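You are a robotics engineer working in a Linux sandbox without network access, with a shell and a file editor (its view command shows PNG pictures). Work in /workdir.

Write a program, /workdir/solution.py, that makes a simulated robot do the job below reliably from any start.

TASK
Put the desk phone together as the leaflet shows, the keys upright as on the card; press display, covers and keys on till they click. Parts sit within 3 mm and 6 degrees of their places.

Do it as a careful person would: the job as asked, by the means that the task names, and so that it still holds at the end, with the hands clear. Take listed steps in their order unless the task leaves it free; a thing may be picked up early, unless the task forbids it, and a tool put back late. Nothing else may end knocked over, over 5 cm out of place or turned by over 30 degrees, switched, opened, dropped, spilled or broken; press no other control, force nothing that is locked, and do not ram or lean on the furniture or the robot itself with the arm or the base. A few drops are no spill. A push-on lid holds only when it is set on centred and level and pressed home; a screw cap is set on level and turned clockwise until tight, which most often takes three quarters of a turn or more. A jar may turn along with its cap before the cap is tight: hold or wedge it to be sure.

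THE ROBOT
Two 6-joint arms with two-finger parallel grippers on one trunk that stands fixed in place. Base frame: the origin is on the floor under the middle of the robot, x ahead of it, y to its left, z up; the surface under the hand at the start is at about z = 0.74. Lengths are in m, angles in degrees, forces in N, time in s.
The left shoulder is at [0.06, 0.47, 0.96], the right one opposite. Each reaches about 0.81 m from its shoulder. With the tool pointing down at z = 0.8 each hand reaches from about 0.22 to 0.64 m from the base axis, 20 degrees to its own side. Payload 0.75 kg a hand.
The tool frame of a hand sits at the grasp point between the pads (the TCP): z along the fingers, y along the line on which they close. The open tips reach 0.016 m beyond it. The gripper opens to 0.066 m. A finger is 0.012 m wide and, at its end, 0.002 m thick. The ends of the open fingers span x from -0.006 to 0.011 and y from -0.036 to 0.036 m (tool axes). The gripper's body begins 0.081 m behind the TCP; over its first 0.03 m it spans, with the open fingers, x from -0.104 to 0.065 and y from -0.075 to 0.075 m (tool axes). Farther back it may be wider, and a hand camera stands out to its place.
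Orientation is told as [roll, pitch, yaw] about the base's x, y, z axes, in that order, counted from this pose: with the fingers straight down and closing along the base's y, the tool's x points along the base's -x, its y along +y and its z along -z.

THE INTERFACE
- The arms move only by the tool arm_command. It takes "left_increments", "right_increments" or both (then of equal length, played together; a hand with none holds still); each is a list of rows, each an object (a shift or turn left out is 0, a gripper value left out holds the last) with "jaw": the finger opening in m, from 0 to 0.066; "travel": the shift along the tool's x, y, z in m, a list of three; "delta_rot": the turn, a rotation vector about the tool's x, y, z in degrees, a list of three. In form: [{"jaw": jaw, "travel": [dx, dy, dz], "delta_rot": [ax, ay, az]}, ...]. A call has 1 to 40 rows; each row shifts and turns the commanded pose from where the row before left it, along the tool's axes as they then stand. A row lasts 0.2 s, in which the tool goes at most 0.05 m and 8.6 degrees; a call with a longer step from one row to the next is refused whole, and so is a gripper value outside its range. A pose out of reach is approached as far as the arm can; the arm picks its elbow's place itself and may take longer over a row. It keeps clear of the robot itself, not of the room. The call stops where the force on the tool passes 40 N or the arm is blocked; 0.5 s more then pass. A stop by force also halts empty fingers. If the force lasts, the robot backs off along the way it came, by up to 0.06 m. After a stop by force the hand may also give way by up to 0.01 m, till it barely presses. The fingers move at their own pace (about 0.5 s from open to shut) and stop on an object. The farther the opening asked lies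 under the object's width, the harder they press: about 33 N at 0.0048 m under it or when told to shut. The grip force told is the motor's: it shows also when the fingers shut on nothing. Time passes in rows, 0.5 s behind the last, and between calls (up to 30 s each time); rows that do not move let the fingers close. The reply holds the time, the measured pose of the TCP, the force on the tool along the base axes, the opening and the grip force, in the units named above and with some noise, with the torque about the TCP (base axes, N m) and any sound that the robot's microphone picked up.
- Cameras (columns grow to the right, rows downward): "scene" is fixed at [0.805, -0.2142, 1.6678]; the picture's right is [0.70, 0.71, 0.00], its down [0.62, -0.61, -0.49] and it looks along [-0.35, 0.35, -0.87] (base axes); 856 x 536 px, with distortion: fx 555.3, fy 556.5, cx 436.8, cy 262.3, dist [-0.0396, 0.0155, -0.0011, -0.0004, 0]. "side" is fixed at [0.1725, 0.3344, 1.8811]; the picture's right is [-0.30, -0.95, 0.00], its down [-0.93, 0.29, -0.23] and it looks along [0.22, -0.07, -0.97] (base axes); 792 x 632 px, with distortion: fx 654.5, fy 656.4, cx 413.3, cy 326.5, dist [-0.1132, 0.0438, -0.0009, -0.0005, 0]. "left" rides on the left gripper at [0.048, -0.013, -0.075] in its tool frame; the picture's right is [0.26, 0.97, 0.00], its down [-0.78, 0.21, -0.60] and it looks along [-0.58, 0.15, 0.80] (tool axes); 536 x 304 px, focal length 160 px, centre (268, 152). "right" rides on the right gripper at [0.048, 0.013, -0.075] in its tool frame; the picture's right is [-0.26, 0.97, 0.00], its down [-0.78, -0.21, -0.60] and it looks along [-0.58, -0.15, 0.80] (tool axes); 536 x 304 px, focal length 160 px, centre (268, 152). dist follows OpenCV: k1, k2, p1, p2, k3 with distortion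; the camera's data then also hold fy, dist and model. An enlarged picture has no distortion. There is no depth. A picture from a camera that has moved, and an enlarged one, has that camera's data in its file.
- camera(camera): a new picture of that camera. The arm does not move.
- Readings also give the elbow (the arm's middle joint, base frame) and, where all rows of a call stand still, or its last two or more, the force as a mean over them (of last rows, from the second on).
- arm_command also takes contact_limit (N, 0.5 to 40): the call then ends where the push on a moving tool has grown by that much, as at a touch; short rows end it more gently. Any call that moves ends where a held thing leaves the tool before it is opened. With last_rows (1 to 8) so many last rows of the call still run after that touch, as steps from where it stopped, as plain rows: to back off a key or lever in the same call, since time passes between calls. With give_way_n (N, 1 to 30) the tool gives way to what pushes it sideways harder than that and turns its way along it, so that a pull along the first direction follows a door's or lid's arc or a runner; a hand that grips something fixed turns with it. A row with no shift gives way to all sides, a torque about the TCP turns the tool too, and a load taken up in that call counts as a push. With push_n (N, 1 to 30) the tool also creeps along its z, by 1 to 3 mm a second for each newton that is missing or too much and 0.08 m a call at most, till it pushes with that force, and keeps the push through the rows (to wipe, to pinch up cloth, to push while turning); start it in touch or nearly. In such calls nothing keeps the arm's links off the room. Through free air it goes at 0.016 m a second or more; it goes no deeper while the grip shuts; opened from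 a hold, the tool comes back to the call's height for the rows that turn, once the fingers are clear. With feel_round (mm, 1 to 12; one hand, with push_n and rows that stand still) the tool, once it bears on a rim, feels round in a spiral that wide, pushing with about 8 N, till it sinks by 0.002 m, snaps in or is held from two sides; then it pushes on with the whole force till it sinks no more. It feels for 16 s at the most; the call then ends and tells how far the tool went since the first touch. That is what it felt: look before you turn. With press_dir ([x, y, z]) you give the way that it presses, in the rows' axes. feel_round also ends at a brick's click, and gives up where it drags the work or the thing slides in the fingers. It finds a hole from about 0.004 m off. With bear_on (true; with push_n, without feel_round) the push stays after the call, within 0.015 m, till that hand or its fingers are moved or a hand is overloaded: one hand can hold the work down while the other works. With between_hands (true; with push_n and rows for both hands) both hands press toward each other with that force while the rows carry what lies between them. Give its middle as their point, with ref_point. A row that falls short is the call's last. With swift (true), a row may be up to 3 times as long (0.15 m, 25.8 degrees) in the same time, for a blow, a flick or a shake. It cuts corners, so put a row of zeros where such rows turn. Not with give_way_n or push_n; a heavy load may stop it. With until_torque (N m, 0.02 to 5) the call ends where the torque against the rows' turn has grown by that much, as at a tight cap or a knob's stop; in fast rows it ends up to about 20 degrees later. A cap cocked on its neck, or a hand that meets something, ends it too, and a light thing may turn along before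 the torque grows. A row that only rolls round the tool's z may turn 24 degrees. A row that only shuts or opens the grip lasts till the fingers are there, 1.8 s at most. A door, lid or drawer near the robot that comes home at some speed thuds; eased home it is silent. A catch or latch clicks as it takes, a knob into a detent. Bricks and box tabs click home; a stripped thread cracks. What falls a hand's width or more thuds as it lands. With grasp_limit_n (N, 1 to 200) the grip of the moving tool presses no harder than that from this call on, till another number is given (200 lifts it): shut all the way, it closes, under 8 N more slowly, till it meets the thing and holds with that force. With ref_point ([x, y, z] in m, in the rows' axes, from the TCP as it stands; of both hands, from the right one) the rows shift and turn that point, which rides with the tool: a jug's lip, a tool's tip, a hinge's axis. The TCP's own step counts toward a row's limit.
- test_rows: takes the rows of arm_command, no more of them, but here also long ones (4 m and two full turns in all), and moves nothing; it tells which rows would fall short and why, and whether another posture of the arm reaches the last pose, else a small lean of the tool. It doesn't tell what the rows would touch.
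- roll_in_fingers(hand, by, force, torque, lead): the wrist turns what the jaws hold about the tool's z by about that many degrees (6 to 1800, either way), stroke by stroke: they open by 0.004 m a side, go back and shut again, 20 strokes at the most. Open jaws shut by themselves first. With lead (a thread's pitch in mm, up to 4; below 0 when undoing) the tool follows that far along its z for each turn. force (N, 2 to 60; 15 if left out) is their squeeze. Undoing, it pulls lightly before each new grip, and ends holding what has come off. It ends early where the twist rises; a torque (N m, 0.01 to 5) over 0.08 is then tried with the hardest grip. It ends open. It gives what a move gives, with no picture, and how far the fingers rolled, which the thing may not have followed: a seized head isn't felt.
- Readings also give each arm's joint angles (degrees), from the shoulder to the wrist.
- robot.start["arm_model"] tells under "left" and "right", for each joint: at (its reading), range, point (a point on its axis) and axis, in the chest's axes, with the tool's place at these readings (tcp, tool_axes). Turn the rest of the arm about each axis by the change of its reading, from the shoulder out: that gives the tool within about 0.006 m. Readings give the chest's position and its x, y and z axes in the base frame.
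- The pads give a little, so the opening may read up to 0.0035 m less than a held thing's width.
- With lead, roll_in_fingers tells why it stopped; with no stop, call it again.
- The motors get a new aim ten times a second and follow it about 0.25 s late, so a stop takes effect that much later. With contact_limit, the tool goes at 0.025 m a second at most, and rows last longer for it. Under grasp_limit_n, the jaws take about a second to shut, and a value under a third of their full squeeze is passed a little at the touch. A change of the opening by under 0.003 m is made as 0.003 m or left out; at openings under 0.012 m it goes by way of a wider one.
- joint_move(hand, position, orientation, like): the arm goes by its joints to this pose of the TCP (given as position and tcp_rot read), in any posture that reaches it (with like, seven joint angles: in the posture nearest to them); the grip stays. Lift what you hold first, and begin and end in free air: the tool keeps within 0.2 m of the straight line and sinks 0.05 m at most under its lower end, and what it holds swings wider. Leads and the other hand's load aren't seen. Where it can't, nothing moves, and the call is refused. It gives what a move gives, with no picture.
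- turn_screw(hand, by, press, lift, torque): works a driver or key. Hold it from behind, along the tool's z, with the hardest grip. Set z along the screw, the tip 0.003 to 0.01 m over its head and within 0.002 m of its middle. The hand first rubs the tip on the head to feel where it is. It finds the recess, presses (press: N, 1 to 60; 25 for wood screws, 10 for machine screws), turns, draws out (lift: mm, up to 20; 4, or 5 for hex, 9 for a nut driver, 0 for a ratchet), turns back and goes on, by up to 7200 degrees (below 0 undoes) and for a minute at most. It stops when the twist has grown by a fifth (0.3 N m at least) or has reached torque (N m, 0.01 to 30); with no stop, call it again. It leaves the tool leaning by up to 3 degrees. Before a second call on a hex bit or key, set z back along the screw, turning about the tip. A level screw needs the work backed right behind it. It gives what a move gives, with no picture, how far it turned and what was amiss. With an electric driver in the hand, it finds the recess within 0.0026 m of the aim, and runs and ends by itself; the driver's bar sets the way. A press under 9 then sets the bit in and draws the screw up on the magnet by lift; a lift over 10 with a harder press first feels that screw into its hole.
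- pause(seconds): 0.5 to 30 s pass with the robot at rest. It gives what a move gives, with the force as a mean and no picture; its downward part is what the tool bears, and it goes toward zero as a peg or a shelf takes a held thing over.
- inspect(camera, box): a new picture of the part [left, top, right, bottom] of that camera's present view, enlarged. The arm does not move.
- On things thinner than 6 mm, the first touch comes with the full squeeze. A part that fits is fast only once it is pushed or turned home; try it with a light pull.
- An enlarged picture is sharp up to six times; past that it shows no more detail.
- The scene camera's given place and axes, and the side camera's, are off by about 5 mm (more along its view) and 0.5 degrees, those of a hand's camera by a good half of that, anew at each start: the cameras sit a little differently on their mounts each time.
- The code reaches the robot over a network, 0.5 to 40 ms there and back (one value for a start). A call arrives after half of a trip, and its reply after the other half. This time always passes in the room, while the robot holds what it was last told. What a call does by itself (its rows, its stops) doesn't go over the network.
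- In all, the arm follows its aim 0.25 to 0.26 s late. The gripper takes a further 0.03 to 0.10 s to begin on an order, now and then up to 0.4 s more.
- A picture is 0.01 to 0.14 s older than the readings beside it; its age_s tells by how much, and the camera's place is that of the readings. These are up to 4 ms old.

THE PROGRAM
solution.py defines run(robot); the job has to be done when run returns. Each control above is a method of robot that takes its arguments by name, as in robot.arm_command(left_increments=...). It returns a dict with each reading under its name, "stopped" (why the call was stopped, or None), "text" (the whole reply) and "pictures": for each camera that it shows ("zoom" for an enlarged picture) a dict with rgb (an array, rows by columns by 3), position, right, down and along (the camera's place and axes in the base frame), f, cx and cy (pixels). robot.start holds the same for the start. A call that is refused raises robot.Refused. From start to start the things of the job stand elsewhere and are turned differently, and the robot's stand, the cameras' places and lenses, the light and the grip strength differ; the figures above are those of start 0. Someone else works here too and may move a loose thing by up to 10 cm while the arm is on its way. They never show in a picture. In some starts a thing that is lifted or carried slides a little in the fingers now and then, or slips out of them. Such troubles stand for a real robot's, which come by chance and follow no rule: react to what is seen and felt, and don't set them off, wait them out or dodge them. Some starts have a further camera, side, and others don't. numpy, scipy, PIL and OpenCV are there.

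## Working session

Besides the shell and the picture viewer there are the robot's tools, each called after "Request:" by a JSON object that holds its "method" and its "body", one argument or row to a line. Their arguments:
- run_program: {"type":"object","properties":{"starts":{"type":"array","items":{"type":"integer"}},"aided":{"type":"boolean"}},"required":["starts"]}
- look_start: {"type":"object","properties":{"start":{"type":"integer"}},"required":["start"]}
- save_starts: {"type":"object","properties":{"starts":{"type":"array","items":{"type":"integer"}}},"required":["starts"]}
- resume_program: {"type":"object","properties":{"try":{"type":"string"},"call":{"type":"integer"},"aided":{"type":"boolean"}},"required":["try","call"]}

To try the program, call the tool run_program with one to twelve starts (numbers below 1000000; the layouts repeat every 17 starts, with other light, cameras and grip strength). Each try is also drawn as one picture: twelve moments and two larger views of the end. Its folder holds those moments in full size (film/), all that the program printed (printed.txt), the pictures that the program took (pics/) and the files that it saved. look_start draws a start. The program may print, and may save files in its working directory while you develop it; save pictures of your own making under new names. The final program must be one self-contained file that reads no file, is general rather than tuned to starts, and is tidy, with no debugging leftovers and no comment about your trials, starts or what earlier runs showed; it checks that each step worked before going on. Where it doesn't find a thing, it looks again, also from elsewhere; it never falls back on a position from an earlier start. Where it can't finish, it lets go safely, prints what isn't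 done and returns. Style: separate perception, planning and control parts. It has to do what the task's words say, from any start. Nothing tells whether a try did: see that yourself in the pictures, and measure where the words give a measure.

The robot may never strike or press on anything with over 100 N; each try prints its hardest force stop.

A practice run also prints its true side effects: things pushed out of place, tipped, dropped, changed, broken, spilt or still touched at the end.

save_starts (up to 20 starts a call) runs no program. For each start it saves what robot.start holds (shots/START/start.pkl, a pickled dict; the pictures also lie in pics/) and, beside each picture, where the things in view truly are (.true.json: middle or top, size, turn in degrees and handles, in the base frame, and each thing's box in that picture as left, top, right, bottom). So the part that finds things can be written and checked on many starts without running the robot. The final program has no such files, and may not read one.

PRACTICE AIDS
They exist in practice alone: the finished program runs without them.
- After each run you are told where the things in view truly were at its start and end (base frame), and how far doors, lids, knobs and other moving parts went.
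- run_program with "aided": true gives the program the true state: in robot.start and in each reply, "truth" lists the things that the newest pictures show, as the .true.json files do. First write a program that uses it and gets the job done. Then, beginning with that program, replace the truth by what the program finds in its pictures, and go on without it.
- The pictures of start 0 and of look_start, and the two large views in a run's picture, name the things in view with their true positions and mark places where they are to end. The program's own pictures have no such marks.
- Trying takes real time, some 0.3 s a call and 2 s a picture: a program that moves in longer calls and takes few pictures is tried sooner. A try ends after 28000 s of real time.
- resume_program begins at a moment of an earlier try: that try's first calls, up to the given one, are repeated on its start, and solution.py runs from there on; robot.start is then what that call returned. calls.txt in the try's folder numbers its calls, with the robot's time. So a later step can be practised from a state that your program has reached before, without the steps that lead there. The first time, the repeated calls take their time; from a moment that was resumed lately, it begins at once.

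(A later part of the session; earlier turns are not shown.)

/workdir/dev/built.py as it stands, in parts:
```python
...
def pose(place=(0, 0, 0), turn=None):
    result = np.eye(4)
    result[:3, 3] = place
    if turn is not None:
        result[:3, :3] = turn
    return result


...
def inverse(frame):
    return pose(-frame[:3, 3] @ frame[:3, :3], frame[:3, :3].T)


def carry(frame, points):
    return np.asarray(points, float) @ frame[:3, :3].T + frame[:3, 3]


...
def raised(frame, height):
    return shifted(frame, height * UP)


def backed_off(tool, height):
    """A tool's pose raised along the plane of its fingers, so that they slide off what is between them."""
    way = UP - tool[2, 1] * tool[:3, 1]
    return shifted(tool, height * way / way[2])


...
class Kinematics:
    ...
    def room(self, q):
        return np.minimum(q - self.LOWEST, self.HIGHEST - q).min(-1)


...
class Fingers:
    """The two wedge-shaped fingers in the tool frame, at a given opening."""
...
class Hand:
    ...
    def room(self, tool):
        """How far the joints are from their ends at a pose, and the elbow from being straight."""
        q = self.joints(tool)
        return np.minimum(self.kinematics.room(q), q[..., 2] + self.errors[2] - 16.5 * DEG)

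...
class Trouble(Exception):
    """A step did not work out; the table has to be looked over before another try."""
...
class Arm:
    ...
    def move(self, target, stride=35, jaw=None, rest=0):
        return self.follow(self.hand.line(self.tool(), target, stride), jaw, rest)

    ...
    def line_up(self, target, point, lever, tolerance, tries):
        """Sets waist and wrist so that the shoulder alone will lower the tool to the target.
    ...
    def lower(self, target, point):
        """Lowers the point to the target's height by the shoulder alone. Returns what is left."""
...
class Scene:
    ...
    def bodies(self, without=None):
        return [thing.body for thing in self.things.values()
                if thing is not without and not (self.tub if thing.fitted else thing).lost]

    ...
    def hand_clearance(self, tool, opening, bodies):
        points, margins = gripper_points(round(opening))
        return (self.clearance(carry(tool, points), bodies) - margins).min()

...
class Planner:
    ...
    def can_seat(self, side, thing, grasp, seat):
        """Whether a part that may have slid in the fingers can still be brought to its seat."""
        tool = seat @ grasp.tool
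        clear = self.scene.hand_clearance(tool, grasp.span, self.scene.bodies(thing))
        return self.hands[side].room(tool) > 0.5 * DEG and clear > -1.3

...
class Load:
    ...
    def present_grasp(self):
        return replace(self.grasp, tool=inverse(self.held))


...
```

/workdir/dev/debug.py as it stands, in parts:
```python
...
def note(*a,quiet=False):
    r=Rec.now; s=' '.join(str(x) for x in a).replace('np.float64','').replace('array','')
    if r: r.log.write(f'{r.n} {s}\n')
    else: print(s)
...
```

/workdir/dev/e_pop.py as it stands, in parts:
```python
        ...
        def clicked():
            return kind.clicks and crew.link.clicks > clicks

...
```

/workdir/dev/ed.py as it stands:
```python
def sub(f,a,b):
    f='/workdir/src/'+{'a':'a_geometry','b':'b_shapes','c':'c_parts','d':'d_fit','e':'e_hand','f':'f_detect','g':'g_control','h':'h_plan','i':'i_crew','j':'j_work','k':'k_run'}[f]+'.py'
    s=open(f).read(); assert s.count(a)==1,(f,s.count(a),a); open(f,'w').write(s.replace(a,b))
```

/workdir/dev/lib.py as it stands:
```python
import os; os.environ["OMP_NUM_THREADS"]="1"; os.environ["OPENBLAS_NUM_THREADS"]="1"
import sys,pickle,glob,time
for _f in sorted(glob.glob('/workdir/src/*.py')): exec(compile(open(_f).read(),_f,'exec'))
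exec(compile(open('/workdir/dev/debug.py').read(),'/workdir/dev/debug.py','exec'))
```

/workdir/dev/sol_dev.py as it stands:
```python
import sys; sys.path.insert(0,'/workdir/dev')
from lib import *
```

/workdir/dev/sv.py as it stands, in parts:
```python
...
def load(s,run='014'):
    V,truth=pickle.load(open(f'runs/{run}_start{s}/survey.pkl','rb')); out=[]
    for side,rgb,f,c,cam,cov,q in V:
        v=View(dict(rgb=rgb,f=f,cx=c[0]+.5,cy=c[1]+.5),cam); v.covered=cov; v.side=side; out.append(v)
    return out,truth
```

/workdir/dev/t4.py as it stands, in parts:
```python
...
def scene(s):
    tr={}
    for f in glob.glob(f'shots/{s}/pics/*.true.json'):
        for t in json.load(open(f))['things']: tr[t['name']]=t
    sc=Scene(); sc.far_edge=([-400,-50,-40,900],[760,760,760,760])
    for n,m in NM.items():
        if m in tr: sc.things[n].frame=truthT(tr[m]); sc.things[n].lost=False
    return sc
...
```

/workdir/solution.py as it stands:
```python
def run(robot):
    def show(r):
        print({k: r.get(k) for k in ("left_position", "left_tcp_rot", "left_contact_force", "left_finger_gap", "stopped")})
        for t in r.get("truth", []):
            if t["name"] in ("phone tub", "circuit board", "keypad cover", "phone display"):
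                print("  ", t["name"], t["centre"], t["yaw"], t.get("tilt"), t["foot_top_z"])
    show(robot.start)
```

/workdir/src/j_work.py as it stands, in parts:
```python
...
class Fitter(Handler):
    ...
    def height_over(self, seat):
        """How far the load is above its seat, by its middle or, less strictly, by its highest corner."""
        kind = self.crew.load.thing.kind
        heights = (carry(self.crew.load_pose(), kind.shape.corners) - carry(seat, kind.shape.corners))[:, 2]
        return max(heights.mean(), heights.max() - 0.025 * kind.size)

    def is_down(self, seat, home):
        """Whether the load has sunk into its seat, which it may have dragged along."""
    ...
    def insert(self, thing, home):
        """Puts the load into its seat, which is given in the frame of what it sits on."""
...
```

```bash
cd /workdir; cat src/c_parts.py src/i_crew.py
```

```text
def stem_place(column, row):
    """Middle of a key stem on the board; row 0 lies next to the display."""
    return np.array([-12 + 26.0 * (column - 1), -32 + 23.0 * (1.5 - row)])


TUB = Shape([
    box((210, 180), (0.5, 24), soft=1, foot=0.3, step=HUE, hollows=(
        box((52.6, 174.8), (6, 25), (-76.1, 0), soft=1, step=LIT),
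        box((146.8, 174.8), (6, 25), (29, 0), soft=1, step=LIT))),
    *[box((129.5, 4.5), (6, 8.5), (29, y), foot=0, weight=0.6, step=LIT) for y in (75, 12, -32, -75)],
    cylinder(46.5, (6, 9.5), (-76, -28), foot=0, step=LIT,
             hollows=(cylinder(39, (0, 20), (-76, -28), foot=0, step=LIT),)),
    box((28.5, 22.5), (6, 10.7), (-76, 20), foot=0, step=LIT,
        hollows=(box((23, 17), (0, 20), (-76, 20), foot=0, step=LIT),)),
], spacing=3)
BOARD = Shape([
    box((145, 173), (0, 1.6), foot=0.3),
    box((77.4, 91.3), (1.6, 14.4), (-12, -32), soft=0.3, foot=0),
    *[box((8, 5.3), (14.4, 22.6), stem_place(c, r), soft=1, foot=0) for c in range(3) for r in range(4)],
    box((30, 7), (1.6, 8.4), (0, 55), soft=1, foot=0),
    box((22, 50), (1.6, 13.4), (52, -10), soft=0.4, foot=0),
    box((14, 14), (1.6, 3.4), (52, -58), foot=0),
], spacing=3)
KEYPAD_COVER = Shape([
    box((151.7, 180), (5, 13), soft=0.8, foot=0.5, step=LIT, hollows=(
        box((98.8, 38.8), (0, 14), (0, 55), soft=0.8, step=LIT),
        box((79.8, 93.7), (0, 14), (-12.1, -31.9), soft=0.8, step=LIT)))], spacing=3)
CRADLE_COVER = Shape([
    box((58, 180), (5, 18), soft=1.2, foot=0.5, step=HUE, hollows=(
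        box((47.4, 49.6), (9, 19), (0, 58.1), soft=1.2, step=LIT),
        box((47.4, 37.5), (9, 19), (0, -64), soft=1.2, step=LIT),
        box((16.5, 11.3), (0, 19), (0, 20), soft=1.2, step=LIT)))],
    [box((35.6, 2.2), (0, 18), (0, -2.35 - 5 * i), weight=0.3) for i in range(8)])
DISPLAY = Shape([box((96, 36), (0, 20), soft=1, foot=0.5)], [box((86, 27), (0, 20.2))], 2)
PLUNGER = Shape([box((22, 16), (0, 12), soft=1, foot=0.5),
                 box((14, 9), (12, 35), soft=1.4, foot=0)], spacing=1.2)
SPEAKER = Shape([cylinder(38, (0, 17), soft=1.4, foot=0.5)],
                [cylinder(32.8, (0, 17.2)), cylinder(10.5, (0, 17.2), weight=0.5)], 1.5)
KEY = Shape([box((19, 16), (0, 15), soft=1, foot=0.5)], spacing=0.9)
HANDSET = Shape([box((46, 47), (0, 22.6), (0, 58.5), soft=3.4),
                 box((46, 35), (0, 22.6), (0, -64.5), soft=3.4),
                 box((36, 158), (17.6, 32), soft=3.4, foot=0.5, weight=0.3)])


@dataclass(frozen=True)
class Grip:
    """Two faces to hold a part by: the middle between them, and the way that they face."""
    place: tuple
    facing: float  # degrees about z; 0 closes along y
    width: float
    overlap: float  # how far the fingertips reach past the middle
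    cost: float = 0.0
    slack: float = 0.0  # how far off the middle the faces still give a hold


@dataclass(eq=False)
class Kind:
    name: str
    shape: Shape
    tint: tuple = None  # lightness, blueness and greenness against the table's
    turns: int = 1  # in how many ways round it looks and fits the same
    seat: tuple = (0, 0, 0)  # its place in the tub
    entry: float = 0.0  # how far above its seat it first meets what guides it
    rest: float = 0.0  # how far above its seat it lies before it clicks in
    feels: float = np.inf  # up to what height above its seat it may be rubbed round to find it
    grips: tuple = ()
    press_at: tuple = (0, 0)  # where on its top a fingertip presses it home
    shuts_in: tuple = ()  # the loose parts that it covers

    @property
    def size(self):
        return norm(self.shape.high[:2])

    @property
    def clicks(self):
        return self.rest > 0

    @property
    def broad(self):
        """In the fingers it hides most of the phone."""
        return self.shape.high[0] > 60

    @property
    def tumbles(self):
        """When it falls, it may come to lie on any face."""
        return self.size < 55

    @property
    def faces(self):
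        """Turns that lay it on each of the faces on which it may lie, the upright one first."""
        turns = {tuple(turn[2]): turn for turn in QUARTER_TURNS}.values()
        return sorted(turns, key=turns_to_go)[:None if self.tumbles else 1]


KINDS = {kind.name: kind for kind in (
    Kind("tub", TUB, grips=(
        *[Grip((-47.1, y, 20), 90, 5.4, 4, abs(y) / 30) for y in (0, -60, 60)],
        *[Grip((-76, y, 20), 0, 2.6, 4, 3) for y in (-88.7, 88.7)])),
    Kind("board", BOARD, (-0.52, -0.2, 0.32), seat=(29, 0, 9), entry=15, feels=0, grips=(
        Grip((52, -10, 8.5), 90, 22, 4.5), Grip((52, -10, 10), 90, 22, 3, 2), Grip((52, -10, 8.5), 0, 50, 4.5, 3))),
    Kind("keypad cover", KEYPAD_COVER, (0.34, -0.32, -0.03), seat=(29, 0, 19), entry=8, rest=2, grips=(
        Grip((52, 0, 10), 90, 48, 3.2), Grip((52, 0, 11), 90, 48, 2.5, 1), Grip((52, -30, 11), 90, 48, 2.5, 3),
        Grip((0, 25.3, 10), 0, 20.6, 3.5, 1)), press_at=(0, 23)),
    Kind("cradle cover", CRADLE_COVER, (-0.17, -0.28, -0.04), seat=(-76, 0, 19), entry=17, rest=2, feels=10, grips=(
        Grip((0, 0, 13), 90, 58, 5), *[Grip((0, y, 14.5), 90, 58, 3.5, 1 + abs(y) / 10) for y in (0, -25, 25)]),
         shuts_in=("speaker", "plunger")),
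    Kind("handset", HANDSET, (-0.69, -0.35, -0.03), seat=(-76, 0, 29), entry=8, grips=(
        *[Grip((0, y, 27), 90, 36, 6.5, abs(y) / 10) for y in (0, -25, 20)],)),
    Kind("display", DISPLAY, (0.15, -0.38, 0.09), turns=2, seat=(29, 55, 11.3), entry=6.5, rest=2, grips=(
        Grip((0, 0, 14), 0, 36, 6),)),
    Kind("speaker", SPEAKER, (-0.49, -0.34, -0.03), turns=12, seat=(-76, -28, 6), entry=4, grips=(
        Grip((0, 0, 12.5), 0, 38, 4), Grip((0, 0, 13.5), 0, 38, 3, 1))),
    Kind("plunger", PLUNGER, (-0.47, -1.18, -0.43), turns=2, seat=(-76, 20, 6), entry=5, grips=(
        Grip((0, 0, 28), 0, 9, 6, slack=7), Grip((0, 0, 28), 90, 14, 6, slack=4.5),
        Grip((0, 0, 31), 0, 9, 3, 3), Grip((0, 0, 31), 90, 14, 4, 3))),
    Kind("key", KEY, (0.29, -0.44, 0), entry=7.4, rest=2, grips=(
        Grip((0, 0, 11.5), 0, 16, 3.5, slack=8), Grip((0, 0, 11.5), 90, 19, 3.5, slack=6.5),
        Grip((0, 0, 12.3), 0, 16, 2.5, 1), Grip((0, 0, 12.3), 90, 19, 2.5, 1))),
)}
KEY_LAYOUT = "123456789*0#"
# The ink on the keys' tops in the layout's order, from none (.) to full (9); 1.5 cells a millimetre.
KEY_PRINTS = """
.................. .................. .................. .................. .................. ..................
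........264....... ......146641...... .......2331....... .......13331...... .....1555553...... .......3553.......
.......4896....... ......599995...... ......599982...... .......49993...... .....1899995...... ......499994......
......29996....... .....18966981..... .....1897895...... .......69993...... .....1894342...... ......794597......
......13796....... .....19922991..... .....2881497...... ......186793...... .....188221....... .....1891265......
........796....... .....17823981..... ......111696...... ......394793...... .....1898972...... .....189211.......
........796....... .........696...... ........6993...... ......592893...... .....1896895...... .....1897872......
........795....... ........3992...... ........6982...... ......781893...... ......551597...... .....1898996......
........795....... .......1894....... ........1696...... .....296.893...... ......11.497...... .....1992497......
........795....... ......1796........ .....276.497...... .....4951894...... .....2871497...... .....1991398......
........795....... ......4981........ .....3981597...... .....59989981..... .....3981597...... .....1892497......
........795....... .....18997761..... .....2995795...... .....47779971..... .....2996895...... ......798895......
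........795....... .....29999981..... ......699982...... ........1893...... ......699981...... ......389971......
........232....... ......233333...... ......14542....... .........562...... .......2331....... .......121........
.................. .................. .................. .................. .................. ..................
..24.42.41.321.... ....23.3331232.... ...13211331332.... .....11.1..11..... .....4221212...... ...41232211122....
..251521331431.... ....33.42424.1.... ...2314331141..... ....322131234..... .....3254123...... ...423434223.22...
..234324451431.... ...144242334.1.... ...23.43421532.... ....411243434..... ....13254123...... ...333322423.22...
..113123.223343... ...11123331232.... ...143324314...... ....232331224..... ....3312132421.... ...22112.31132....
.................. .................. ........11........ .....11........... .................. ..................
.................. .................. .................. .................. .................. ..................
......555554...... ......14663....... .......2442....... .................. .......1221....... ..................
.....1999998...... ......699994...... ......389994...... .................. ......289983...... .......11..11.....
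......444797...... .....1895697...... ......797697...... .......1661....... ......798897...... .......783.683....
........1895...... .....1992397...... .....18932981..... .......1881....... .....18933981..... ......18921892....
........3992...... .....1796796...... .....18932981..... ...1...1881...1... .....18932991..... ......29812981....
........696....... ......499992...... .....18954981..... ..1762.1881.2671.. .....18932991..... ......497.497.....
.......2993....... ......796796...... ......6999981..... ..28995188148982.. .....18932981..... .....479857983....
.......4981....... .....1892397...... ......1565981..... ...269866658862... .....18932981..... ....1899999995....
.......796........ .....1991398...... ......11.2981..... .....25555552..... .....18932981..... .....399439941....
......1894........ .....1893497...... ......7822981..... .....25555552..... .....18933981..... ....149934993.....
......2992........ ......799995...... ......797796...... ...268856668962... ......7977981..... ....5999999981....
......4991........ ......279861...... ......389982...... ..28984188159982.. ......499994...... ....389758974.....
......244......... ........11........ .......1221....... ..1762.1881.2671.. .......2442....... .....794.794......
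.................. .................. .................. ...1...1881...1... .................. ....18921892......
...22112122112.... ....3423.223.3.... .3.41221212.21341. .......1881....... ..122.2211221221.. ....29812981......
...32331332222.... ....14.4.32423.... .32423144.243.13.. .......1661....... ..41324144211414.. ....386.387.......
...311322322231... ....14.4132341.... .14243.44..51.31.. .................. .14.235324421543.. .....11..11.......
.......31...11.... ....12.232.13..... ..41422121.3.2431. .................. ..33314..3321313.. ..................
.................. .................. .................. .................. ..........11...... ..................
"""


@functools.cache
def key_prints():
    """Each key's ink, 6 pixels a millimetre."""
    rows = [line.split() for line in KEY_PRINTS.replace(".", "0").strip().splitlines()]
    prints = [column for bank in (rows[:20], rows[20:]) for column in zip(*bank)]
    return {label: cv2.resize(np.float32([list(row) for row in cells]), None, fx=4, fy=4, interpolation=cv2.INTER_CUBIC)
            for label, cells in zip(KEY_LAYOUT, prints)}


def printed_key(label):
    """The kind of one key: the outline of its digit shows as edges, and it has its own stem."""
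    ink, strokes = cv2.resize(key_prints()[label], None, fx=3, fy=3), []
    for contour in cv2.findContours((ink > 4.4).astype(np.uint8), cv2.RETR_LIST, cv2.CHAIN_APPROX_NONE)[0]:
        flat = (contour[:, 0] + 0.5 - np.array(ink.shape[::-1]) / 2) * (1, -1) / 18
        points = np.c_[flat, np.full(len(flat), KEY.high[2])]
        if flat[:, 1].max() > -2.5:
            strokes.append((points[::13], unit(np.roll(points, 4, 0) - np.roll(points, -4, 0))[::13]))
    row, column = divmod(KEY_LAYOUT.index(label), 3)
    return replace(KINDS["key"], shape=Shape(KEY.solids, spacing=0.9, strokes=strokes), turns=1 if label.isdigit() else 2,
                   seat=np.add(KINDS["board"].seat, (*stem_place(column, row), 15.2)))


PARTS = {name: kind for name, kind in KINDS.items() if name != "key"}
PARTS.update({f"key {label}": printed_key(label) for label in KEY_LAYOUT})
ORDER = ("board", "speaker", "plunger", "display", "cradle cover", "keypad cover",
         *(f"key {label}" for label in KEY_LAYOUT), "handset")


# ======================================================================================
# The job
# ======================================================================================

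@dataclass
class Load:
    thing: Thing
    grasp: Grasp
    held: np.ndarray  # the thing's pose in the tool's frame

    def present_grasp(self):
        return replace(self.grasp, tool=inverse(self.held))


class Crew:
    """Both arms and what they know. One works at a time, while the other waits aside."""

    PARKS = {"left": pose((255, 650, 1000), FINGERS_DOWN), "right": pose((255, -400, 1000), FINGERS_DOWN)}

    def __init__(self, robot):
        self.link, self.scene = Link(robot), Scene()
        self.arms = {side: Arm(self.link, side) for side in ("left", "right")}
        self.planner = Planner(self.scene, {side: arm.hand for side, arm in self.arms.items()})
        self.working, self.load = None, None

    @property
    def arm(self):
        return self.arms[self.working]

    def start(self):
        for side in ("right", "left"):
            self.arms[side].jump(self.PARKS[side])

    def use(self, side):
        if self.working not in (None, side):
            self.park()
        self.working = side
        return self.arm

    def park(self):
        if self.working:
            self.travel(self.PARKS[self.working])
        self.working = None

    def travel(self, goal, jaw=Arm.OPEN, rest=0):
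        """Takes the working hand to a pose through the air, with its load if it has one."""
        arm, load = self.arm, self.load
        if arm.astray:
            arm.move(raised(arm.tool(), 40), 12)
            arm.jump(raised(arm.tool(), 10))
        opening = arm.gap() if load else max(arm.gap(), jaw)
        path = self.planner.route(arm.side, arm.tool(), goal, opening, load)
        arrived = arm.follow(path, None if load else jaw, rest)
        self.check_grip()
        if not arrived:
            raise Trouble("the arm was stopped on its way")

    def load_pose(self):
        return self.arm.tool() @ self.load.held

    def check_grip(self):
        if self.load and self.arm.gap() < self.load.grasp.width - 4.2:
            thing = self.load.thing
            thing.fall(self.load_pose())
            self.load = None
            raise Trouble(f"the {thing.name} has slipped out")

    def past_load(self, view):
        return view.behind(self.load.thing.kind.shape, view.tool @ self.load.held) if self.load else view

    def look_at(self, target, distance, points=None, margin=0.0, swerve=0.0, bearing=None):
        """Brings the nearer hand over a place and takes a picture; a loaded hand looks itself."""
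        sides = [self.working] if self.load else sorted(
            self.arms, key=lambda side: norm(self.arms[side].hand.kinematics.shoulder - target) - 120 * (side == self.working))
        side, tool = (self.planner.viewpoint(target, distance, sides, swerve) if bearing is None else
                      self.planner.side_view(target, distance, bearing, sides))
        if side is None:
            return None
        self.use(side)
        self.travel(tool, rest=1)
        return self.past_load(self.arm.look(points, margin))


class Surveyor:
    """Calibrates the hands and finds the parts."""

    SWEEPS = {"left": (680, 430, 180), "right": (-70, -320)}
    # Places of the camera, and the ways that its side of the hand faces.
    EYES_OVER_BOARD = (((-40, 0, 230), (-1, 0, 0)), ((0, 30, 160), (-0.3, 1, 0)), ((0, -30, 160), (-0.3, -1, 0)))
    EYES = {"left": (((460, 330, 1020), (-1, 0, 0)), ((300, 280, 960), (-0.5, 0, 1)), ((400, 650, 1020), (-1, 0.5, 0))),
            "right": (((330, -60, 1080), (0, 0, 1)), ((420, 30, 1020), (0, 0, 1)), ((520, -150, 1060), (0, 0, 1)),
                      ((300, -250, 1100), (0.5, 0, 1)), ((330, 60, 950), (-0.5, 0, 1)))}
    ENOUGH = 0.58  # support from which on a fit is believed

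    def __init__(self, crew):
        self.crew, self.scene = crew, crew.scene

    def view_from(self, side, eye, target, back, points=None, margin=0.0):
        hand = self.crew.arms[side].hand
        tool = hand.aimed(np.array(eye, float), target, np.array(back, float))
        if hand.room(tool) < 4 * DEG or self.scene.hand_clearance(tool, Arm.OPEN, ()) < -12:
            return None
        self.crew.use(side)
        self.crew.travel(tool, rest=1)
        return self.crew.arm.look(points, margin)

    # ---- calibration ----

    def calibrate(self):
        for arm in self.crew.arms.values():
            fingers = Fingers(arm.gap()).points
            tips = carry(arm.tool(), fingers[fingers[:, 2] > -7])
            any(arm.hand.find_mount([arm.picture(), arm.picture(tips, 6)], arm.gap()) for _ in range(3))
        for _ in range(3):
            for arm in self.crew.arms.values():
                arm.hand.errors = np.zeros(9)
            board = self.find_board()
            if board is not None and self.calibrate_on(board):
                return
        raise Trouble("the hands could not be calibrated on the board")

    def find_board(self):
        for x, y in ((380, 420), (380, 180), (380, 650), (540, 420), (540, 180), (360, 0)):
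            view = self.view_from("left", (min(x - 40, 450), max(y, 130), 1060), (x, y, TABLE), (-1, 0.27, 0))
            for guess in TableMap([view]).candidates(BOARD, KINDS["board"].tint)[:2] if view else ():
                fits = [(locate([view], [(BOARD, start)], view.tool[:3, 3], spread(7, 3.5)), start)
                        for start in (guess @ pose(turn=rot_z(turn * np.pi / 2)) for turn in range(4))]
                fit, start = max(fits, key=lambda pair: pair[0].support)
                note("board", x, y, [round(f.support, 2) for f, _ in fits])  #D
                if fit.support > 0.45:
                    return levelled(fit.motion @ start)
        return None

    def calibrate_on(self, board):
        """Views the board from many sides. The last view tells whether it has lain still."""
        over = [(board[:3, 3] + offset, back) for offset, back in self.EYES_OVER_BOARD]
        stations = [("left", *eye) for eye in (*over, *self.EYES["left"])]
        stations += [("right", *eye) for eye in self.EYES["right"]] + stations[:1]
        sightings = []
        for number, (side, eye, back) in enumerate(stations):
            hand = self.crew.arms[side].hand
            first = all(sighting.hand is not hand for sighting in sightings)
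            view = self.view_from(side, eye, board[:3, 3], back, carry(board, BOARD.corners), 60 if first else 25)
            if view is None:
                continue
            prior = spread(7, 3.5) if first else spread(5, 1.5)
            found = locate([view], [(BOARD, board)], view.tool[:3, 3], prior).motion @ board
            fit = refine([view], [(BOARD, found)], found[:3, 3], spread(10, 3), reaches=(4, 3, 3))
            found = fit.motion @ found
            note("cal", side, round(fit.support, 2), off(found, board), quiet=True)  #D
            if number == len(stations) - 1 and (fit.support < self.ENOUGH or gap_between(found, board)[0] > 3):
                return False
            if fit.support >= self.ENOUGH:
                sightings.append(Sighting.of(hand, view, found, fit.information))
                board = calibrate(sightings, board)
        note("errors", [(a.hand.errors[:6] / DEG, a.hand.errors[6:]) for a in self.crew.arms.values()], len(sightings))  #D
        return all(sum(s.hand is arm.hand for s in sightings) >= 3 for arm in self.crew.arms.values())

    # ---- finding parts ----

    def find(self, things):
        """Looks for those of the things that are lost: round where they were, then everywhere."""
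        for attempt in range(5):
            lost = [thing for thing in things if thing.lost]
            if not lost:
                return
            note("FIND", attempt, [thing.name for thing in lost] if len(lost) < 20 else "all")  #D
            if self.crew.load or (attempt % 2 == 0 and all(thing.frame is not None for thing in lost)):
                table_map = TableMap([view for thing in lost for view in self.around(thing.frame, attempt) if view])
            else:
                table_map = self.sweep(attempt)
            guesses = self.guesses(table_map, lost, attempt)
            if self.scene.map is None:
                self.scene.use_map(table_map)
            for kind, guess in sorted(guesses, key=lambda pair: pair[1][1, 3]):
                if any(thing.lost and thing.kind.name == kind.name for thing in lost):
                    self.examine(kind, guess, (0, 0.6, -0.6)[attempt % 3])

    def around(self, frame, attempt):
        for turn in (0, 120, 240):
            aside = rot_z((turn + 40 * attempt) * DEG)[:, 0] * (60 + 15 * attempt)
            yield self.crew.look_at(levelled(frame)[:3, 3] + aside, 290)

    def sweep(self, attempt):
        views, aside = [], (0, 0, 60, -60, 100)[attempt]
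        for side in sorted(self.SWEEPS, key=lambda side: side != self.crew.working):
            for row, y in enumerate(self.SWEEPS[side]):
                for x in (260, 390, 520, 650)[::-1 if row % 2 else 1]:
                    eye = (np.clip(x - 40, 260, 418 + 0.1 * x), aside + (y if x < 500 or y != -70 else -170), 1040)
                    back = (-1, 0.27 if side == "left" else -0.27, 0)
                    views.append(self.view_from(side, eye, (x, y + aside, TABLE), back))
        return TableMap([view for view in views if view])

    def guesses(self, table_map, lost, spare):
        """Where on a map the lost things may lie, the largest first; with some spare guesses."""
        for body in self.scene.bodies(self.crew.load and self.crew.load.thing):
            table_map.claim(*body)
        guesses = []
        for kind in KINDS.values():
            count = sum(thing.kind.name == kind.name for thing in lost)
            for rank, guess in enumerate(table_map.candidates(kind.shape, kind.tint)[:count + spare] if count else ()):
                guesses.append((kind, guess))
                if rank < count:
                    table_map.claim(kind.shape, guess)
        return guesses

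    def examine(self, kind, guess, swerve):
        """Takes a close look at a guess, and enters the thing in the scene if it is there."""
        shape, size = kind.shape, kind.size
        view = self.crew.look_at(carry(guess, shape.middle), 150 + 0.8 * size, carry(guess, shape.corners), 14, swerve)
        if view is None:
            return
        parts = self.scene.phone_parts() if kind.name == "tub" else [(shape, np.eye(4))]
        turns = (0, 45, 90, 135) if size < 20 else (0, 90, 180, 270) if size > 130 else (0, 180)[:3 - min(kind.turns, 2)]
        prior = spread((5, 5, 1.5), (0.4, 0.4, 15 if size < 20 else 3))
        starts = [guess @ pose(turn=rot_z(turn * DEG)) for turn in turns]
        fits = [(locate([view], [(part, start @ place) for part, place in parts], carry(start, shape.middle), prior), start)
                for start in starts]
        fit, start = max(fits, key=lambda pair: pair[0].support)
        name, frame = kind.name, fit.motion @ start
        shown("examine " + kind.name, view, [(shape, frame)], [round(f.support, 2) for f, _ in fits], frame, kind)  #D
        if fit.support >= self.ENOUGH and kind.name == "key":
            name, frame = read_key(view, frame)
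        if fit.support >= self.ENOUGH and name and (name == "tub" or not self.scene.things[name].fitted):
            self.scene.enter(self.scene.things[name], levelled(frame))

    # ---- finding a part that has fallen ----

    def recover(self, thing):
        """Looks for a part that may lie any way up, on the table or on other things."""
        for place, radius in self.likely_places(thing):
            self.rummage(thing, np.r_[place[:2], TABLE + 15], radius)
            if not thing.lost:
                return

    def likely_places(self, thing):
        """Circles to search: where it fell, patches nearby, all over the phone, patches anywhere."""
        def patches(table_map):
            return [(guess[:3, 3], 25) for _, guess in self.guesses(table_map, [thing], 2)]

        yield carry(thing.frame, thing.kind.shape.middle), 45
        yield from patches(TableMap([view for view in self.around(thing.frame, 0) if view]))
        quarters = carry(self.scene.tub.frame, TUB.corners[::2] * 0.55)
        yield from ((place, 75) for place in sorted(quarters, key=lambda place: norm(place - thing.frame[:3, 3])))
        yield from patches(self.sweep(0))

    def from_all_sides(self, thing, place, radius):
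        """Views of a circle in which all that is known, but for one thing, is left out."""
        points = place + radius * QUARTER_TURNS[:, 0] * (1, 1, min(20 / radius, 1))
        views = [self.crew.look_at(place, 150 + 0.7 * radius, points, 3, bearing=(45 + 90 * i) * DEG) for i in range(4)]
        return [explain_away(view, self.scene.bodies(thing), place) for view in views if view]

    def possible_lies(self, thing, place, radius, count=200000):
        """Very many poses of its middle in which a fallen part could lie within a circle."""
        shape, random = thing.kind.shape, np.random.default_rng(0)

        def turned(ways, yaw, tilt):
            yaws, tilts = (random.normal(0, np.multiply(sigma, DEG), (count, 3)) for sigma in ((0, 0, yaw), (tilt, tilt, 0)))
            return (Rotation.from_rotvec(yaws) * Rotation.from_rotvec(tilts)).as_matrix() @ random.choice(ways, count)

        faces, steep = thing.kind.faces, min(30, 1200 / thing.kind.size)
        turns = np.vstack([turned([thing.frame[:3, :3]], 10, 8), turned(faces, 360, 0), turned(faces, 360, steep)])
        middles = random.uniform((*place[:2] - radius, TABLE), (*place[:2] + radius, TABLE + 62), (len(turns), 3))
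        depth = np.abs(turns[:, 2]) @ (shape.high - shape.middle)
        room = self.scene.clearance(middles, self.scene.bodies(thing), 60)
        possible = ((middles[:, 2] - depth > TABLE - 4) & (room > -max(shape.distance(shape.middle), 0) - 1.5)
                    & (room < depth + 0.2 * thing.kind.size))
        return poses(middles[possible], turns[possible])

    def rummage(self, thing, place, radius):
        """Searches a circle for a fallen part, and takes a closer look at the likeliest find."""
        kind, others = thing.kind, self.scene.bodies(thing)
        shape, lies = KINDS[kind.name].shape, self.possible_lies(thing, place, radius)
        views = self.from_all_sides(thing, place, radius + kind.size) if len(lies) else []
        if len(views) < 2:
            return
        frames = [*sift(views, shape, lies) @ pose(-shape.middle), self.scene.seats(thing)[0]]
        best = max((Verdict(views, shape, frame, others, 2) for frame in frames), key=lambda verdict: verdict.evidence)
        rummaged("wide", thing, views, best, others, place, radius, len(lies))  #D
        promising = best.support > self.ENOUGH - 0.12
        views = self.from_all_sides(thing, carry(best.frame, shape.middle), kind.size + 10) if promising else []
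        if len(views) < 2:
            return
        frame, half = Verdict(views, shape, best.frame, others, 3, locate).frame, shape.high - shape.middle
        alike = [frame @ shape.turned(turn) for turn in QUARTER_TURNS if (np.abs(turn) @ half < 1.3 * half).all()]
        verdicts = [Verdict(views, shape, way, others, 2) for way in alike if kind.tumbles or not turns_to_go(way)]
        name, best = self.read_fallen_key(views, verdicts) if kind.name == "key" else (None, None)
        best = best or max(verdicts, key=lambda verdict: verdict.evidence)
        rummaged("close " + str(name), thing, views, best, others, place, radius, sorted(round(v.support, 2) for v in verdicts)[::-1][:9])  #D
        found = self.scene.things.get(name, thing)
        if best.support >= self.ENOUGH and best.evidence > 35 and not found.fitted:
            self.scene.enter(found, shape.settled(best.frame))

    @staticmethod
    def read_fallen_key(views, verdicts):
        """A key's name and the way that it lies. If no print shows, that is where it was least seen."""
        def facing(view, frame):
            return unit(view.eye - frame[:3, 3]) @ frame[:3, 2]

        for verdict in sorted(verdicts, key=lambda verdict: -verdict.support):
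            for view, frame in zip(views, verdict.frames):
                name, upright = read_key(view, frame) if facing(view, frame) > 0.35 else (None, None)
                if name and gap_between(upright, frame)[1] < 90 * DEG:
                    return name, verdict
        return None, max(verdicts, key=lambda verdict: verdict.support - 0.12 * max(facing(view, verdict.frame) for view in views))
```

```bash
cd /workdir; ls runs | tail -40; grep -h "again" runs/02[0-9]*/log.txt runs/03*/log.txt | awk '{print $NF}' | sort -n | tr '\n' ' '; echo; grep -c "grip " runs/025*/log.txt; cat dev/w2.py
```

```text
019_start25
020_start24
020_start26
020_start27
020_start28
020_start29
020_start30
020_start31
020_start32
020_start33
020_start34
021_start26
022_start26
023_start24
024_start35
024_start36
024_start37
024_start38
025_start39
025_start40
025_start41
025_start42
025_start43
025_start44
025_start45
025_start46
025_start47
025_start48
026_start34
027_start34
028_start34
029_start34
030_start46
031_start46
032_start46
033_start49
033_start50
034_start49
035_start49
036_start49
-7.7 -5.5 -5.4 -5.2 -5.1 -5.0 -4.9 -4.9 -4.8 -4.7 -4.6 -4.6 -4.5 -4.3 -4.1 -3.7 -3.5 -3.5 -3.4 -3.4 -3.4 -3.4 -3.3 -3.3 -3.3 -3.3 -3.2 -3.1 -3.1 -3.0 -3.0 -3.0 -2.9 -2.9 -2.9 -2.8 -2.8 -2.8 -2.8 -2.8 -2.6 -2.5 -2.5 -2.5 -2.5 -2.5 -2.4 -2.4 -2.4 -2.4 -2.3 -2.3 -2.3 -2.3 -2.3 -2.3 -2.2 -2.2 -2.2 -2.2 -2.2 -2.2 -2.1 -2.1 -2.1 -2.1 -2.1 -2.1 -2.0 -2.0 -2.0 -2.0 -2.0 -2.0 -2.0 -2.0 -2.0 -1.9 -1.9 -1.9 -1.9 -1.9 -1.9 -1.9 -1.9 -1.8 -1.8 -1.8 -1.8 -1.8 -1.8 -1.8 -1.8 -1.8 -1.7 -1.7 -1.7 -1.7 -1.7 -1.7 -1.7 -1.7 -1.6 -1.6 -1.6 -1.6 -1.6 -1.6 -1.5 -1.5 -1.5 -1.5 -1.5 -1.5 -1.5 -1.5 -1.5 -1.5 -1.5 one one one one one one one one one one one one one one one one one one one one one one one one one one one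 one one one one one one one one one one one one one one one one one one one one one one one one one one one one one one one one one one one one one one one one one one one one one one one one one one one one one one one one one one one one one one one one one one one one one one one one one one one one one one one one one one one one one one one one one one one one one one one one one one one one one one one one one one one one one one one one one one one one one one one one one one one one one one one one one one one 
runs/025_start39/log.txt:26
runs/025_start40/log.txt:24
runs/025_start41/log.txt:27
runs/025_start42/log.txt:26
runs/025_start43/log.txt:26
runs/025_start44/log.txt:26
runs/025_start45/log.txt:26
runs/025_start46/log.txt:24
runs/025_start47/log.txt:21
runs/025_start48/log.txt:23
from lib import *
import re,collections
D=collections.defaultdict(list); G=collections.defaultdict(list)
for f in sorted(glob.glob('runs/02[045]_*/log.txt')):
    run=f.split('/')[1]; L=open(f).read().split('\n'); name=None; again=0
    for i,l in enumerate(L):
        m=re.match(r'\d+ PLAN (.*?) (left|right) (home)?.* w(\S+) lean (\S+)',l)
        if m: name,home,w,lean=m[1],m[3],float(m[4]),float(m[5]); first=True; again=0
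        if 'again' in l: again+=1
        m=re.match(r'\d+ grip .* open \S+ \[(.*?)\]',l)
        if m and name: G[PARTS[name].name].append((float(m[1].split()[2]),again,run[:3]+run[9:]))
        m=re.match(r'(\d+) held .*? (0\.\d+) \[',l)
        if m and name and home and first and float(m[2])>.58:
            first=False
            d=pickle.load(open(f'runs/{run}/dbg/%04d_held.pkl'%int(m[1]),'rb')); T=inverse(d['bodies'][0][1])@d['tool']
            kind=PARTS[name]; earlier=[PARTS[o] for o in ('tub',*ORDER[:ORDER.index(name)])]
            def cl(up,op):
                p,mg=gripper_points(round(op)); p=carry(T,p)+kind.seat+up*UP
                return min((o.shape.distance(p-o.seat)-mg).min() for o in earlier)
            D[kind.name].append((round(cl(0,w),1),round(cl(1.5,w),1),round(carry(T,Fingers.TIP)[2],1),lean,run[:3]+run[9:],name[4:] if kind.name=='key' else ''))
for k,v in D.items(): print(k,len(v),[tuple(float(x) if not isinstance(x,str) else x for x in e) for e in sorted(v)[:7]])
for k,v in G.items(): print('grip',k,len(v),'again',collections.Counter(e[1] for e in v),sorted(v)[:3],sorted(v)[-3:])
```

```bash
cd /workdir; for d in runs/025* runs/034*; do grep -A3 "again" $d/log.txt | grep -E "again|grip " | cut -c1-150 | sed "s|^|$(basename $d) |"; done | head -90
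```

```text
025_start39 429     again -2.5
025_start39 434 grip key 1 open 34 [-0.5  0.3 -0.5] [-0.1 -0.1 -0.3] gap 15.5
025_start39 450   ! stopped in row 2 (left hand): it sank and bears again, or is held from two sides; the commanded pose is now the measured one
025_start39 514     again -4.8
025_start39 519     again -4.6
025_start39 526 grip key 3 open 34 [-0.1  0.2 -0.3] [-0.2  0.1  0.3] gap 15.4
025_start39 577   ! stopped in row 2 (left hand): it sank and bears again, or is held from two sides; the commanded pose is now the measured one
025_start39 663   ! stopped in row 2 (left hand): it sank and bears again, or is held from two sides; the commanded pose is now the measured one
025_start39 701   ! stopped in row 2 (left hand): it sank and bears again, or is held from two sides; the commanded pose is now the measured one
025_start39 756     again -4.6
025_start39 762 grip key 9 open 37 [-1.2 -0.5  0.7] [ 0.2 -0.4  0.2] gap 18.2
025_start39 810     again -1.6
025_start39 815 grip key * open 37 [ 0.6 -0.4 -0.2] [0.1 0.  0.2] gap 18.2
025_start39 853   ! stopped in row 2 (left hand): it sank and bears again, or is held from two sides; the commanded pose is now the measured one
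025_start39 941   ! stopped in row 2 (left hand): it sank and bears again, or is held from two sides; the commanded pose is now the measured one
025_start40 191   ! stopped in row 2 (left hand): it sank and bears again, or is held from two sides; the commanded pose is now the measured one
025_start40 223     again -1.9
025_start40 229     again -2.8
025_start40 236 grip display open 54 [-0.2 -0.6 -0.4] [-0.1 -0.   0.2] gap 35.0
025_start40 252   ! stopped in row 2 (left hand): it sank and bears again, or is held from two sides; the commanded pose is now the measured one
025_start40 353     again -5.1
025_start40 360 grip key 1 open 38.0 [0.6 0.9 0.4] [-0.2 -0.   0.1] gap 18.2
025_start40 496     again -1.5
025_start40 501     again -4.5
025_start40 506 grip key 4 open 34 [-0.2  0.8 -1.9] [ 0.4 -0.6  0.2] gap 15.0
025_start40 522   ! stopped in row 2 (left hand): it sank and bears again, or is held from two sides; the commanded pose is now the measured one
025_start40 561   ! stopped in row 2 (left hand): it sank and bears again, or is held from two sides; the commanded pose is now the measured one
025_start40 655   ! stopped in row 2 (left hand): it sank and bears again, or is held from two sides; the commanded pose is now the measured one
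025_start40 689   ! stopped in row 2 (left hand): it sank and bears again, or is held from two sides; the commanded pose is now the measured one
025_start40 725   ! stopped in row 2 (left hand): it sank and bears again, or is held from two sides; the commanded pose is now the measured one
025_start40 757   ! stopped in row 2 (left hand): it sank and bears again, or is held from two sides; the commanded pose is now the measured one
025_start40 779     again -2.2
025_start40 784 grip key 0 open 34 [ 0.8 -0.6  0.3] [ 0.1 -0.3 -0. ] gap 15.4
025_start40 818   ! stopped in row 2 (left hand): it sank and bears again, or is held from two sides; the commanded pose is now the measured one
025_start40 851   ! stopped in row 2 (left hand): it sank and bears again, or is held from two sides; the commanded pose is now the measured one
025_start40 872     again -1.5
025_start40 877 grip handset open 54 [ 1.3 -2.8  0.2] [-0.   0.4 -0.2] gap 35.3
025_start41 238     again -3.0
025_start41 244 grip display open 54 [-1.3  0.2  0.3] [ 0.  -0.2  0. ] gap 35.3
025_start41 473   ! stopped in row 2 (left hand): it sank and bears again, or is held from two sides; the commanded pose is now the measured one
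025_start41 513     again -1.9
025_start41 520 grip key 4 open 37 [2.5 0.8 0.3] [0.3 0.1 0.3] gap 18.2
025_start41 533   ! stopped in row 2 (left hand): it sank and bears again, or is held from two sides; the commanded pose is now the measured one
025_start41 554     again -2.9
025_start41 559 grip key 5 open 22 [0.3 0.4 0. ] [ 0.2  0.4 -0.4] gap 15.6
025_start41 590   ! stopped in row 2 (left hand): it sank and bears again, or is held from two sides; the commanded pose is now the measured one
025_start41 646   ! stopped in row 2 (right hand): it sank and bears again, or is held from two sides; the commanded pose is now the measured one
025_start41 675   ! stopped in row 2 (left hand): it sank and bears again, or is held from two sides; the commanded pose is now the measured one
025_start41 696     again -4.7
025_start41 701     again -2.8
025_start41 709 grip key 8 open 34 [-2.6  0.4  0.8] [-0.2 -0.4  0. ] gap 15.6
025_start41 741   ! stopped in row 2 (left hand): it sank and bears again, or is held from two sides; the commanded pose is now the measured one
025_start41 766     again -2.0
025_start41 771 grip key 9 open 37 [-1.4 -0.5 -0.5] [-0.1  0.2 -0.4] gap 18.2
025_start41 787   ! stopped in row 2 (right hand): it sank and bears again, or is held from two sides; the commanded pose is now the measured one
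025_start41 828     again -3.4
025_start41 835 grip key * open 37 [-0.2 -1.3 -0.7] [ 0.  -0.3  0. ] gap 18.2
025_start41 850   ! stopped in row 2 (left hand): it sank and bears again, or is held from two sides; the commanded pose is now the measured one
025_start41 886   ! stopped in row 2 (right hand): it sank and bears again, or is held from two sides; the commanded pose is now the measured one
025_start41 940     again -1.5
025_start41 944 grip handset open 54 [ 1.9  0.4 -0.7] [-0.5  0.   0.1] gap 35.3
025_start42 218   ! stopped in row 2 (left hand): it sank and bears again, or is held from two sides; the commanded pose is now the measured one
025_start42 321     again -2.5
025_start42 327     again -1.7
025_start42 333 grip key 1 open 38.0 [ 0.4  0.5 -0.1] [ 0.2  0.4 -0.2] gap 18.2
025_start42 394     again -3.5
025_start42 398     again -4.9
025_start42 404 grip key 2 open 34 [ 3.9 -1.6 -4. ] [0.5 0.9 0.1] gap 15.5
025_start42 585   ! stopped in row 2 (left hand): it sank and bears again, or is held from two sides; the commanded pose is now the measured one
025_start42 703     again -2.0
025_start42 709     again -1.6
025_start42 716 grip key 9 open 34 [ 1.4  1.1 -1.3] [-0.5 -0.1 -0.3] gap 15.4
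025_start42 784   ! stopped in row 2 (left hand): it sank and bears again, or is held from two sides; the commanded pose is now the measured one
025_start42 853   ! stopped in row 2 (left hand): it sank and bears again, or is held from two sides; the commanded pose is now the measured one
025_start43 315   ! stopped in row 2 (left hand): it sank and bears again, or is held from two sides; the commanded pose is now the measured one
025_start43 531   ! stopped in row 2 (left hand): it sank and bears again, or is held from two sides; the commanded pose is now the measured one
025_start43 568   ! stopped in row 2 (left hand): it sank and bears again, or is held from two sides; the commanded pose is now the measured one
025_start43 687   ! stopped in row 2 (left hand): it sank and bears again, or is held from two sides; the commanded pose is now the measured one
025_start43 709     again -3.2
025_start43 717 grip key * open 34 [-0.4 -0.5  0.9] [ 0.2 -0.3 -0.2] gap 15.3
025_start43 734     again -2.3
025_start43 739 grip key * open 37 [ 0.6 -0.2 -1.4] [-0.5  0.4  0.1] gap 18.1
025_start43 754   ! stopped in row 2 (left hand): it sank and bears again, or is held from two sides; the commanded pose is now the measured one
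025_start43 813   ! stopped in row 2 (left hand): it sank and bears again, or is held from two sides; the commanded pose is now the measured one
025_start44 396   ! stopped in row 2 (left hand): it sank and bears again, or is held from two sides; the commanded pose is now the measured one
025_start44 454   ! stopped in row 2 (right hand): it sank and bears again, or is held from two sides; the commanded pose is now the measured one
025_start44 507   ! stopped in row 2 (left hand): it sank and bears again, or is held from two sides; the commanded pose is now the measured one
025_start44 528     again -2.0
025_start44 534 grip key 5 open 34 [-0.6  0.6 -0.1] [-0.2 -0.5 -0.2] gap 15.4
025_start44 547   ! stopped in row 2 (left hand): it sank and bears again, or is held from two sides; the commanded pose is now the measured one
```

```bash
cd /workdir/dev; cat > /tmp/e1.py <<'EOF'
import sys; sys.path.insert(0,'/workdir/dev')
from ed import sub
sub('j','''        """Brings the open fingers down to a pose. If they sink past it, they come again."""
        arm, height = self.crew.arm, 3.5
        for last in (False, False, True):
            arm.move(backed_off(target, height), 8)
            arm.line_up(target, Fingers.TIP, 30, 0.9, 3)
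            left = arm.lower(target, Fingers.TIP)
            if left > 1:
                left = arm.lower(target, Fingers.TIP)
            if left > -1.5 or last:
                return
            note("    again %.1f" % left)  #D
            height -= left
            arm.move(backed_off(target, height + 7), 8)
''','''        """Brings the open fingers down to a pose. If they sink past it, they come again and aim higher."""
        arm, short = self.crew.arm, 0.0
        for too_deep in (1.5, 1.5, 1.5, 2, 2.5, 2.5):
            arm.move(backed_off(target, 3.5 + short), 8)
            arm.line_up(target, Fingers.TIP, 30, 0.9, 3)
            for above in (short, short / 2, 0):
                left = arm.lower(raised(target, above), Fingers.TIP) + above
                if left < 1:
                    break
            if left > -too_deep:
                return
            note("    again %.1f" % left)  #D
            short = min(short / 2 - left, 7)
            arm.move(backed_off(target, 10.5 + short), 8)
        raise Trouble("the fingers keep sinking too deep")
''')
sub('h','''    def can_seat(self, side, thing, grasp, seat):
        """Whether a part that may have slid in the fingers can still be brought to its seat."""
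        tool = seat @ grasp.tool
        clear = self.scene.hand_clearance(tool, grasp.span, self.scene.bodies(thing))
        return self.hands[side].room(tool) > 0.5 * DEG and clear > -1.3
''','''    def can_seat(self, side, load, seat):
        """Whether a part that may have slid in the fingers can still be brought to its seat."""
        tool = seat @ inverse(load.held)
        deeper = (carry(seat @ load.grasp.tool, Fingers.TIP) - carry(tool, Fingers.TIP))[2]
        clear = self.scene.hand_clearance(tool, load.grasp.span, self.scene.bodies(load.thing))
        note("    can seat: deeper %.1f clear %.1f" % (deeper, clear))  #D
        return self.hands[side].room(tool) > 0.5 * DEG and clear > (0.2 if deeper > 2.5 else -1.3)
''')
sub('j','self.planner.can_seat(crew.working, thing, crew.load.present_grasp(), seat)','self.planner.can_seat(crew.working, crew.load, seat)')
sub('c','''    feels: float = np.inf''','''    sunk: float = 4.0  # seen lower than this above its seat, it has gone in
    feels: float = np.inf''')
sub('c','seat=(29, 0, 9), entry=15, feels=0','seat=(29, 0, 9), entry=15, sunk=5.5, feels=0')
sub('c','seat=(-76, 0, 29), entry=8,','seat=(-76, 0, 29), entry=8, sunk=3.5,')
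sub('c','seat=(-76, -28, 6), entry=4,','seat=(-76, -28, 6), entry=4, sunk=2,')
sub('c','seat=(-76, 20, 6), entry=5,','seat=(-76, 20, 6), entry=5, sunk=3,')
sub('j','''    def is_down(self, seat, home):''','''    def is_down(self, seat, home, grace):''')
sub('j','self.height_over(seat) < kind.rest + 2 and','self.height_over(seat) < kind.sunk + grace and')
sub('j','''        If the first press brings no click, the load may be jammed, and it is set in once more.
''','''        If the first press brings no click, the load may be jammed, and it is set in once more.
        Where a click will tell, the later attempts rely less on the height that is seen.
''')
sub('j','''            down = clicked() or self.is_down(seat, home)
            if not down and''','''            grace = 0.7 * max(attempt - 1, 0) * kind.clicks
            down = clicked() or self.is_down(seat, home, grace)
            if not down and''')
sub('j','''                down = clicked() or self.is_down(seat, home)
''','''                down = clicked() or self.is_down(seat, home, grace)
''')
EOF
python3 /tmp/e1.py; cd ..; cp dev/sol_dev.py solution.py; python3 -c "
import sys; sys.path.insert(0,'dev')
from lib import *
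print('ok')"; cat dev/lib.py | head -120; cat dev/s1.py
```

```text
ok
import os; os.environ["OMP_NUM_THREADS"]="1"; os.environ["OPENBLAS_NUM_THREADS"]="1"
import sys,pickle,glob,time
for _f in sorted(glob.glob('/workdir/src/*.py')): exec(compile(open(_f).read(),_f,'exec'))
exec(compile(open('/workdir/dev/debug.py').read(),'/workdir/dev/debug.py','exec'))
import sys,glob,re
import numpy as np
np.set_printoptions(precision=1,suppress=True,linewidth=200)
def vec(l): return np.array([float(x) for x in re.search(r'\[(.*?)\]',l).group(1).replace('|',' ').split()])
for d in sorted(glob.glob('runs/%s_*'%sys.argv[1])):
    name=None
    for l in open(d+'/log.txt'):
        if ' PLAN ' in l: name=l.split('PLAN ')[1].split(' left')[0].split(' right')[0]; desc=l[l.index(name)+len(name):].strip(); first=True
        if 'lined up' in l: lu=vec(l); m=float(l.split('lined up')[1].split()[0]); downs=[]
        if '    down' in l: downs.append(vec(l)[:3])
        if '  sunk' in l and first and name!='board':
            first=False; h=float(l.split('height')[1].split()[0]); ok=h<(4 if name[:3] in('key','dis','cra') else 2)
            if (sys.argv[2]=='all' or not ok) and re.match(sys.argv[3],name): print(d[-2:],name[:8],'OK ' if ok else 'BAD',re.sub(r'home cost \S+ |at \[.*\] ','',desc),'lu %.1f'%m,lu[:3],*downs[:2],'sunk',vec(l)[:3])
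```

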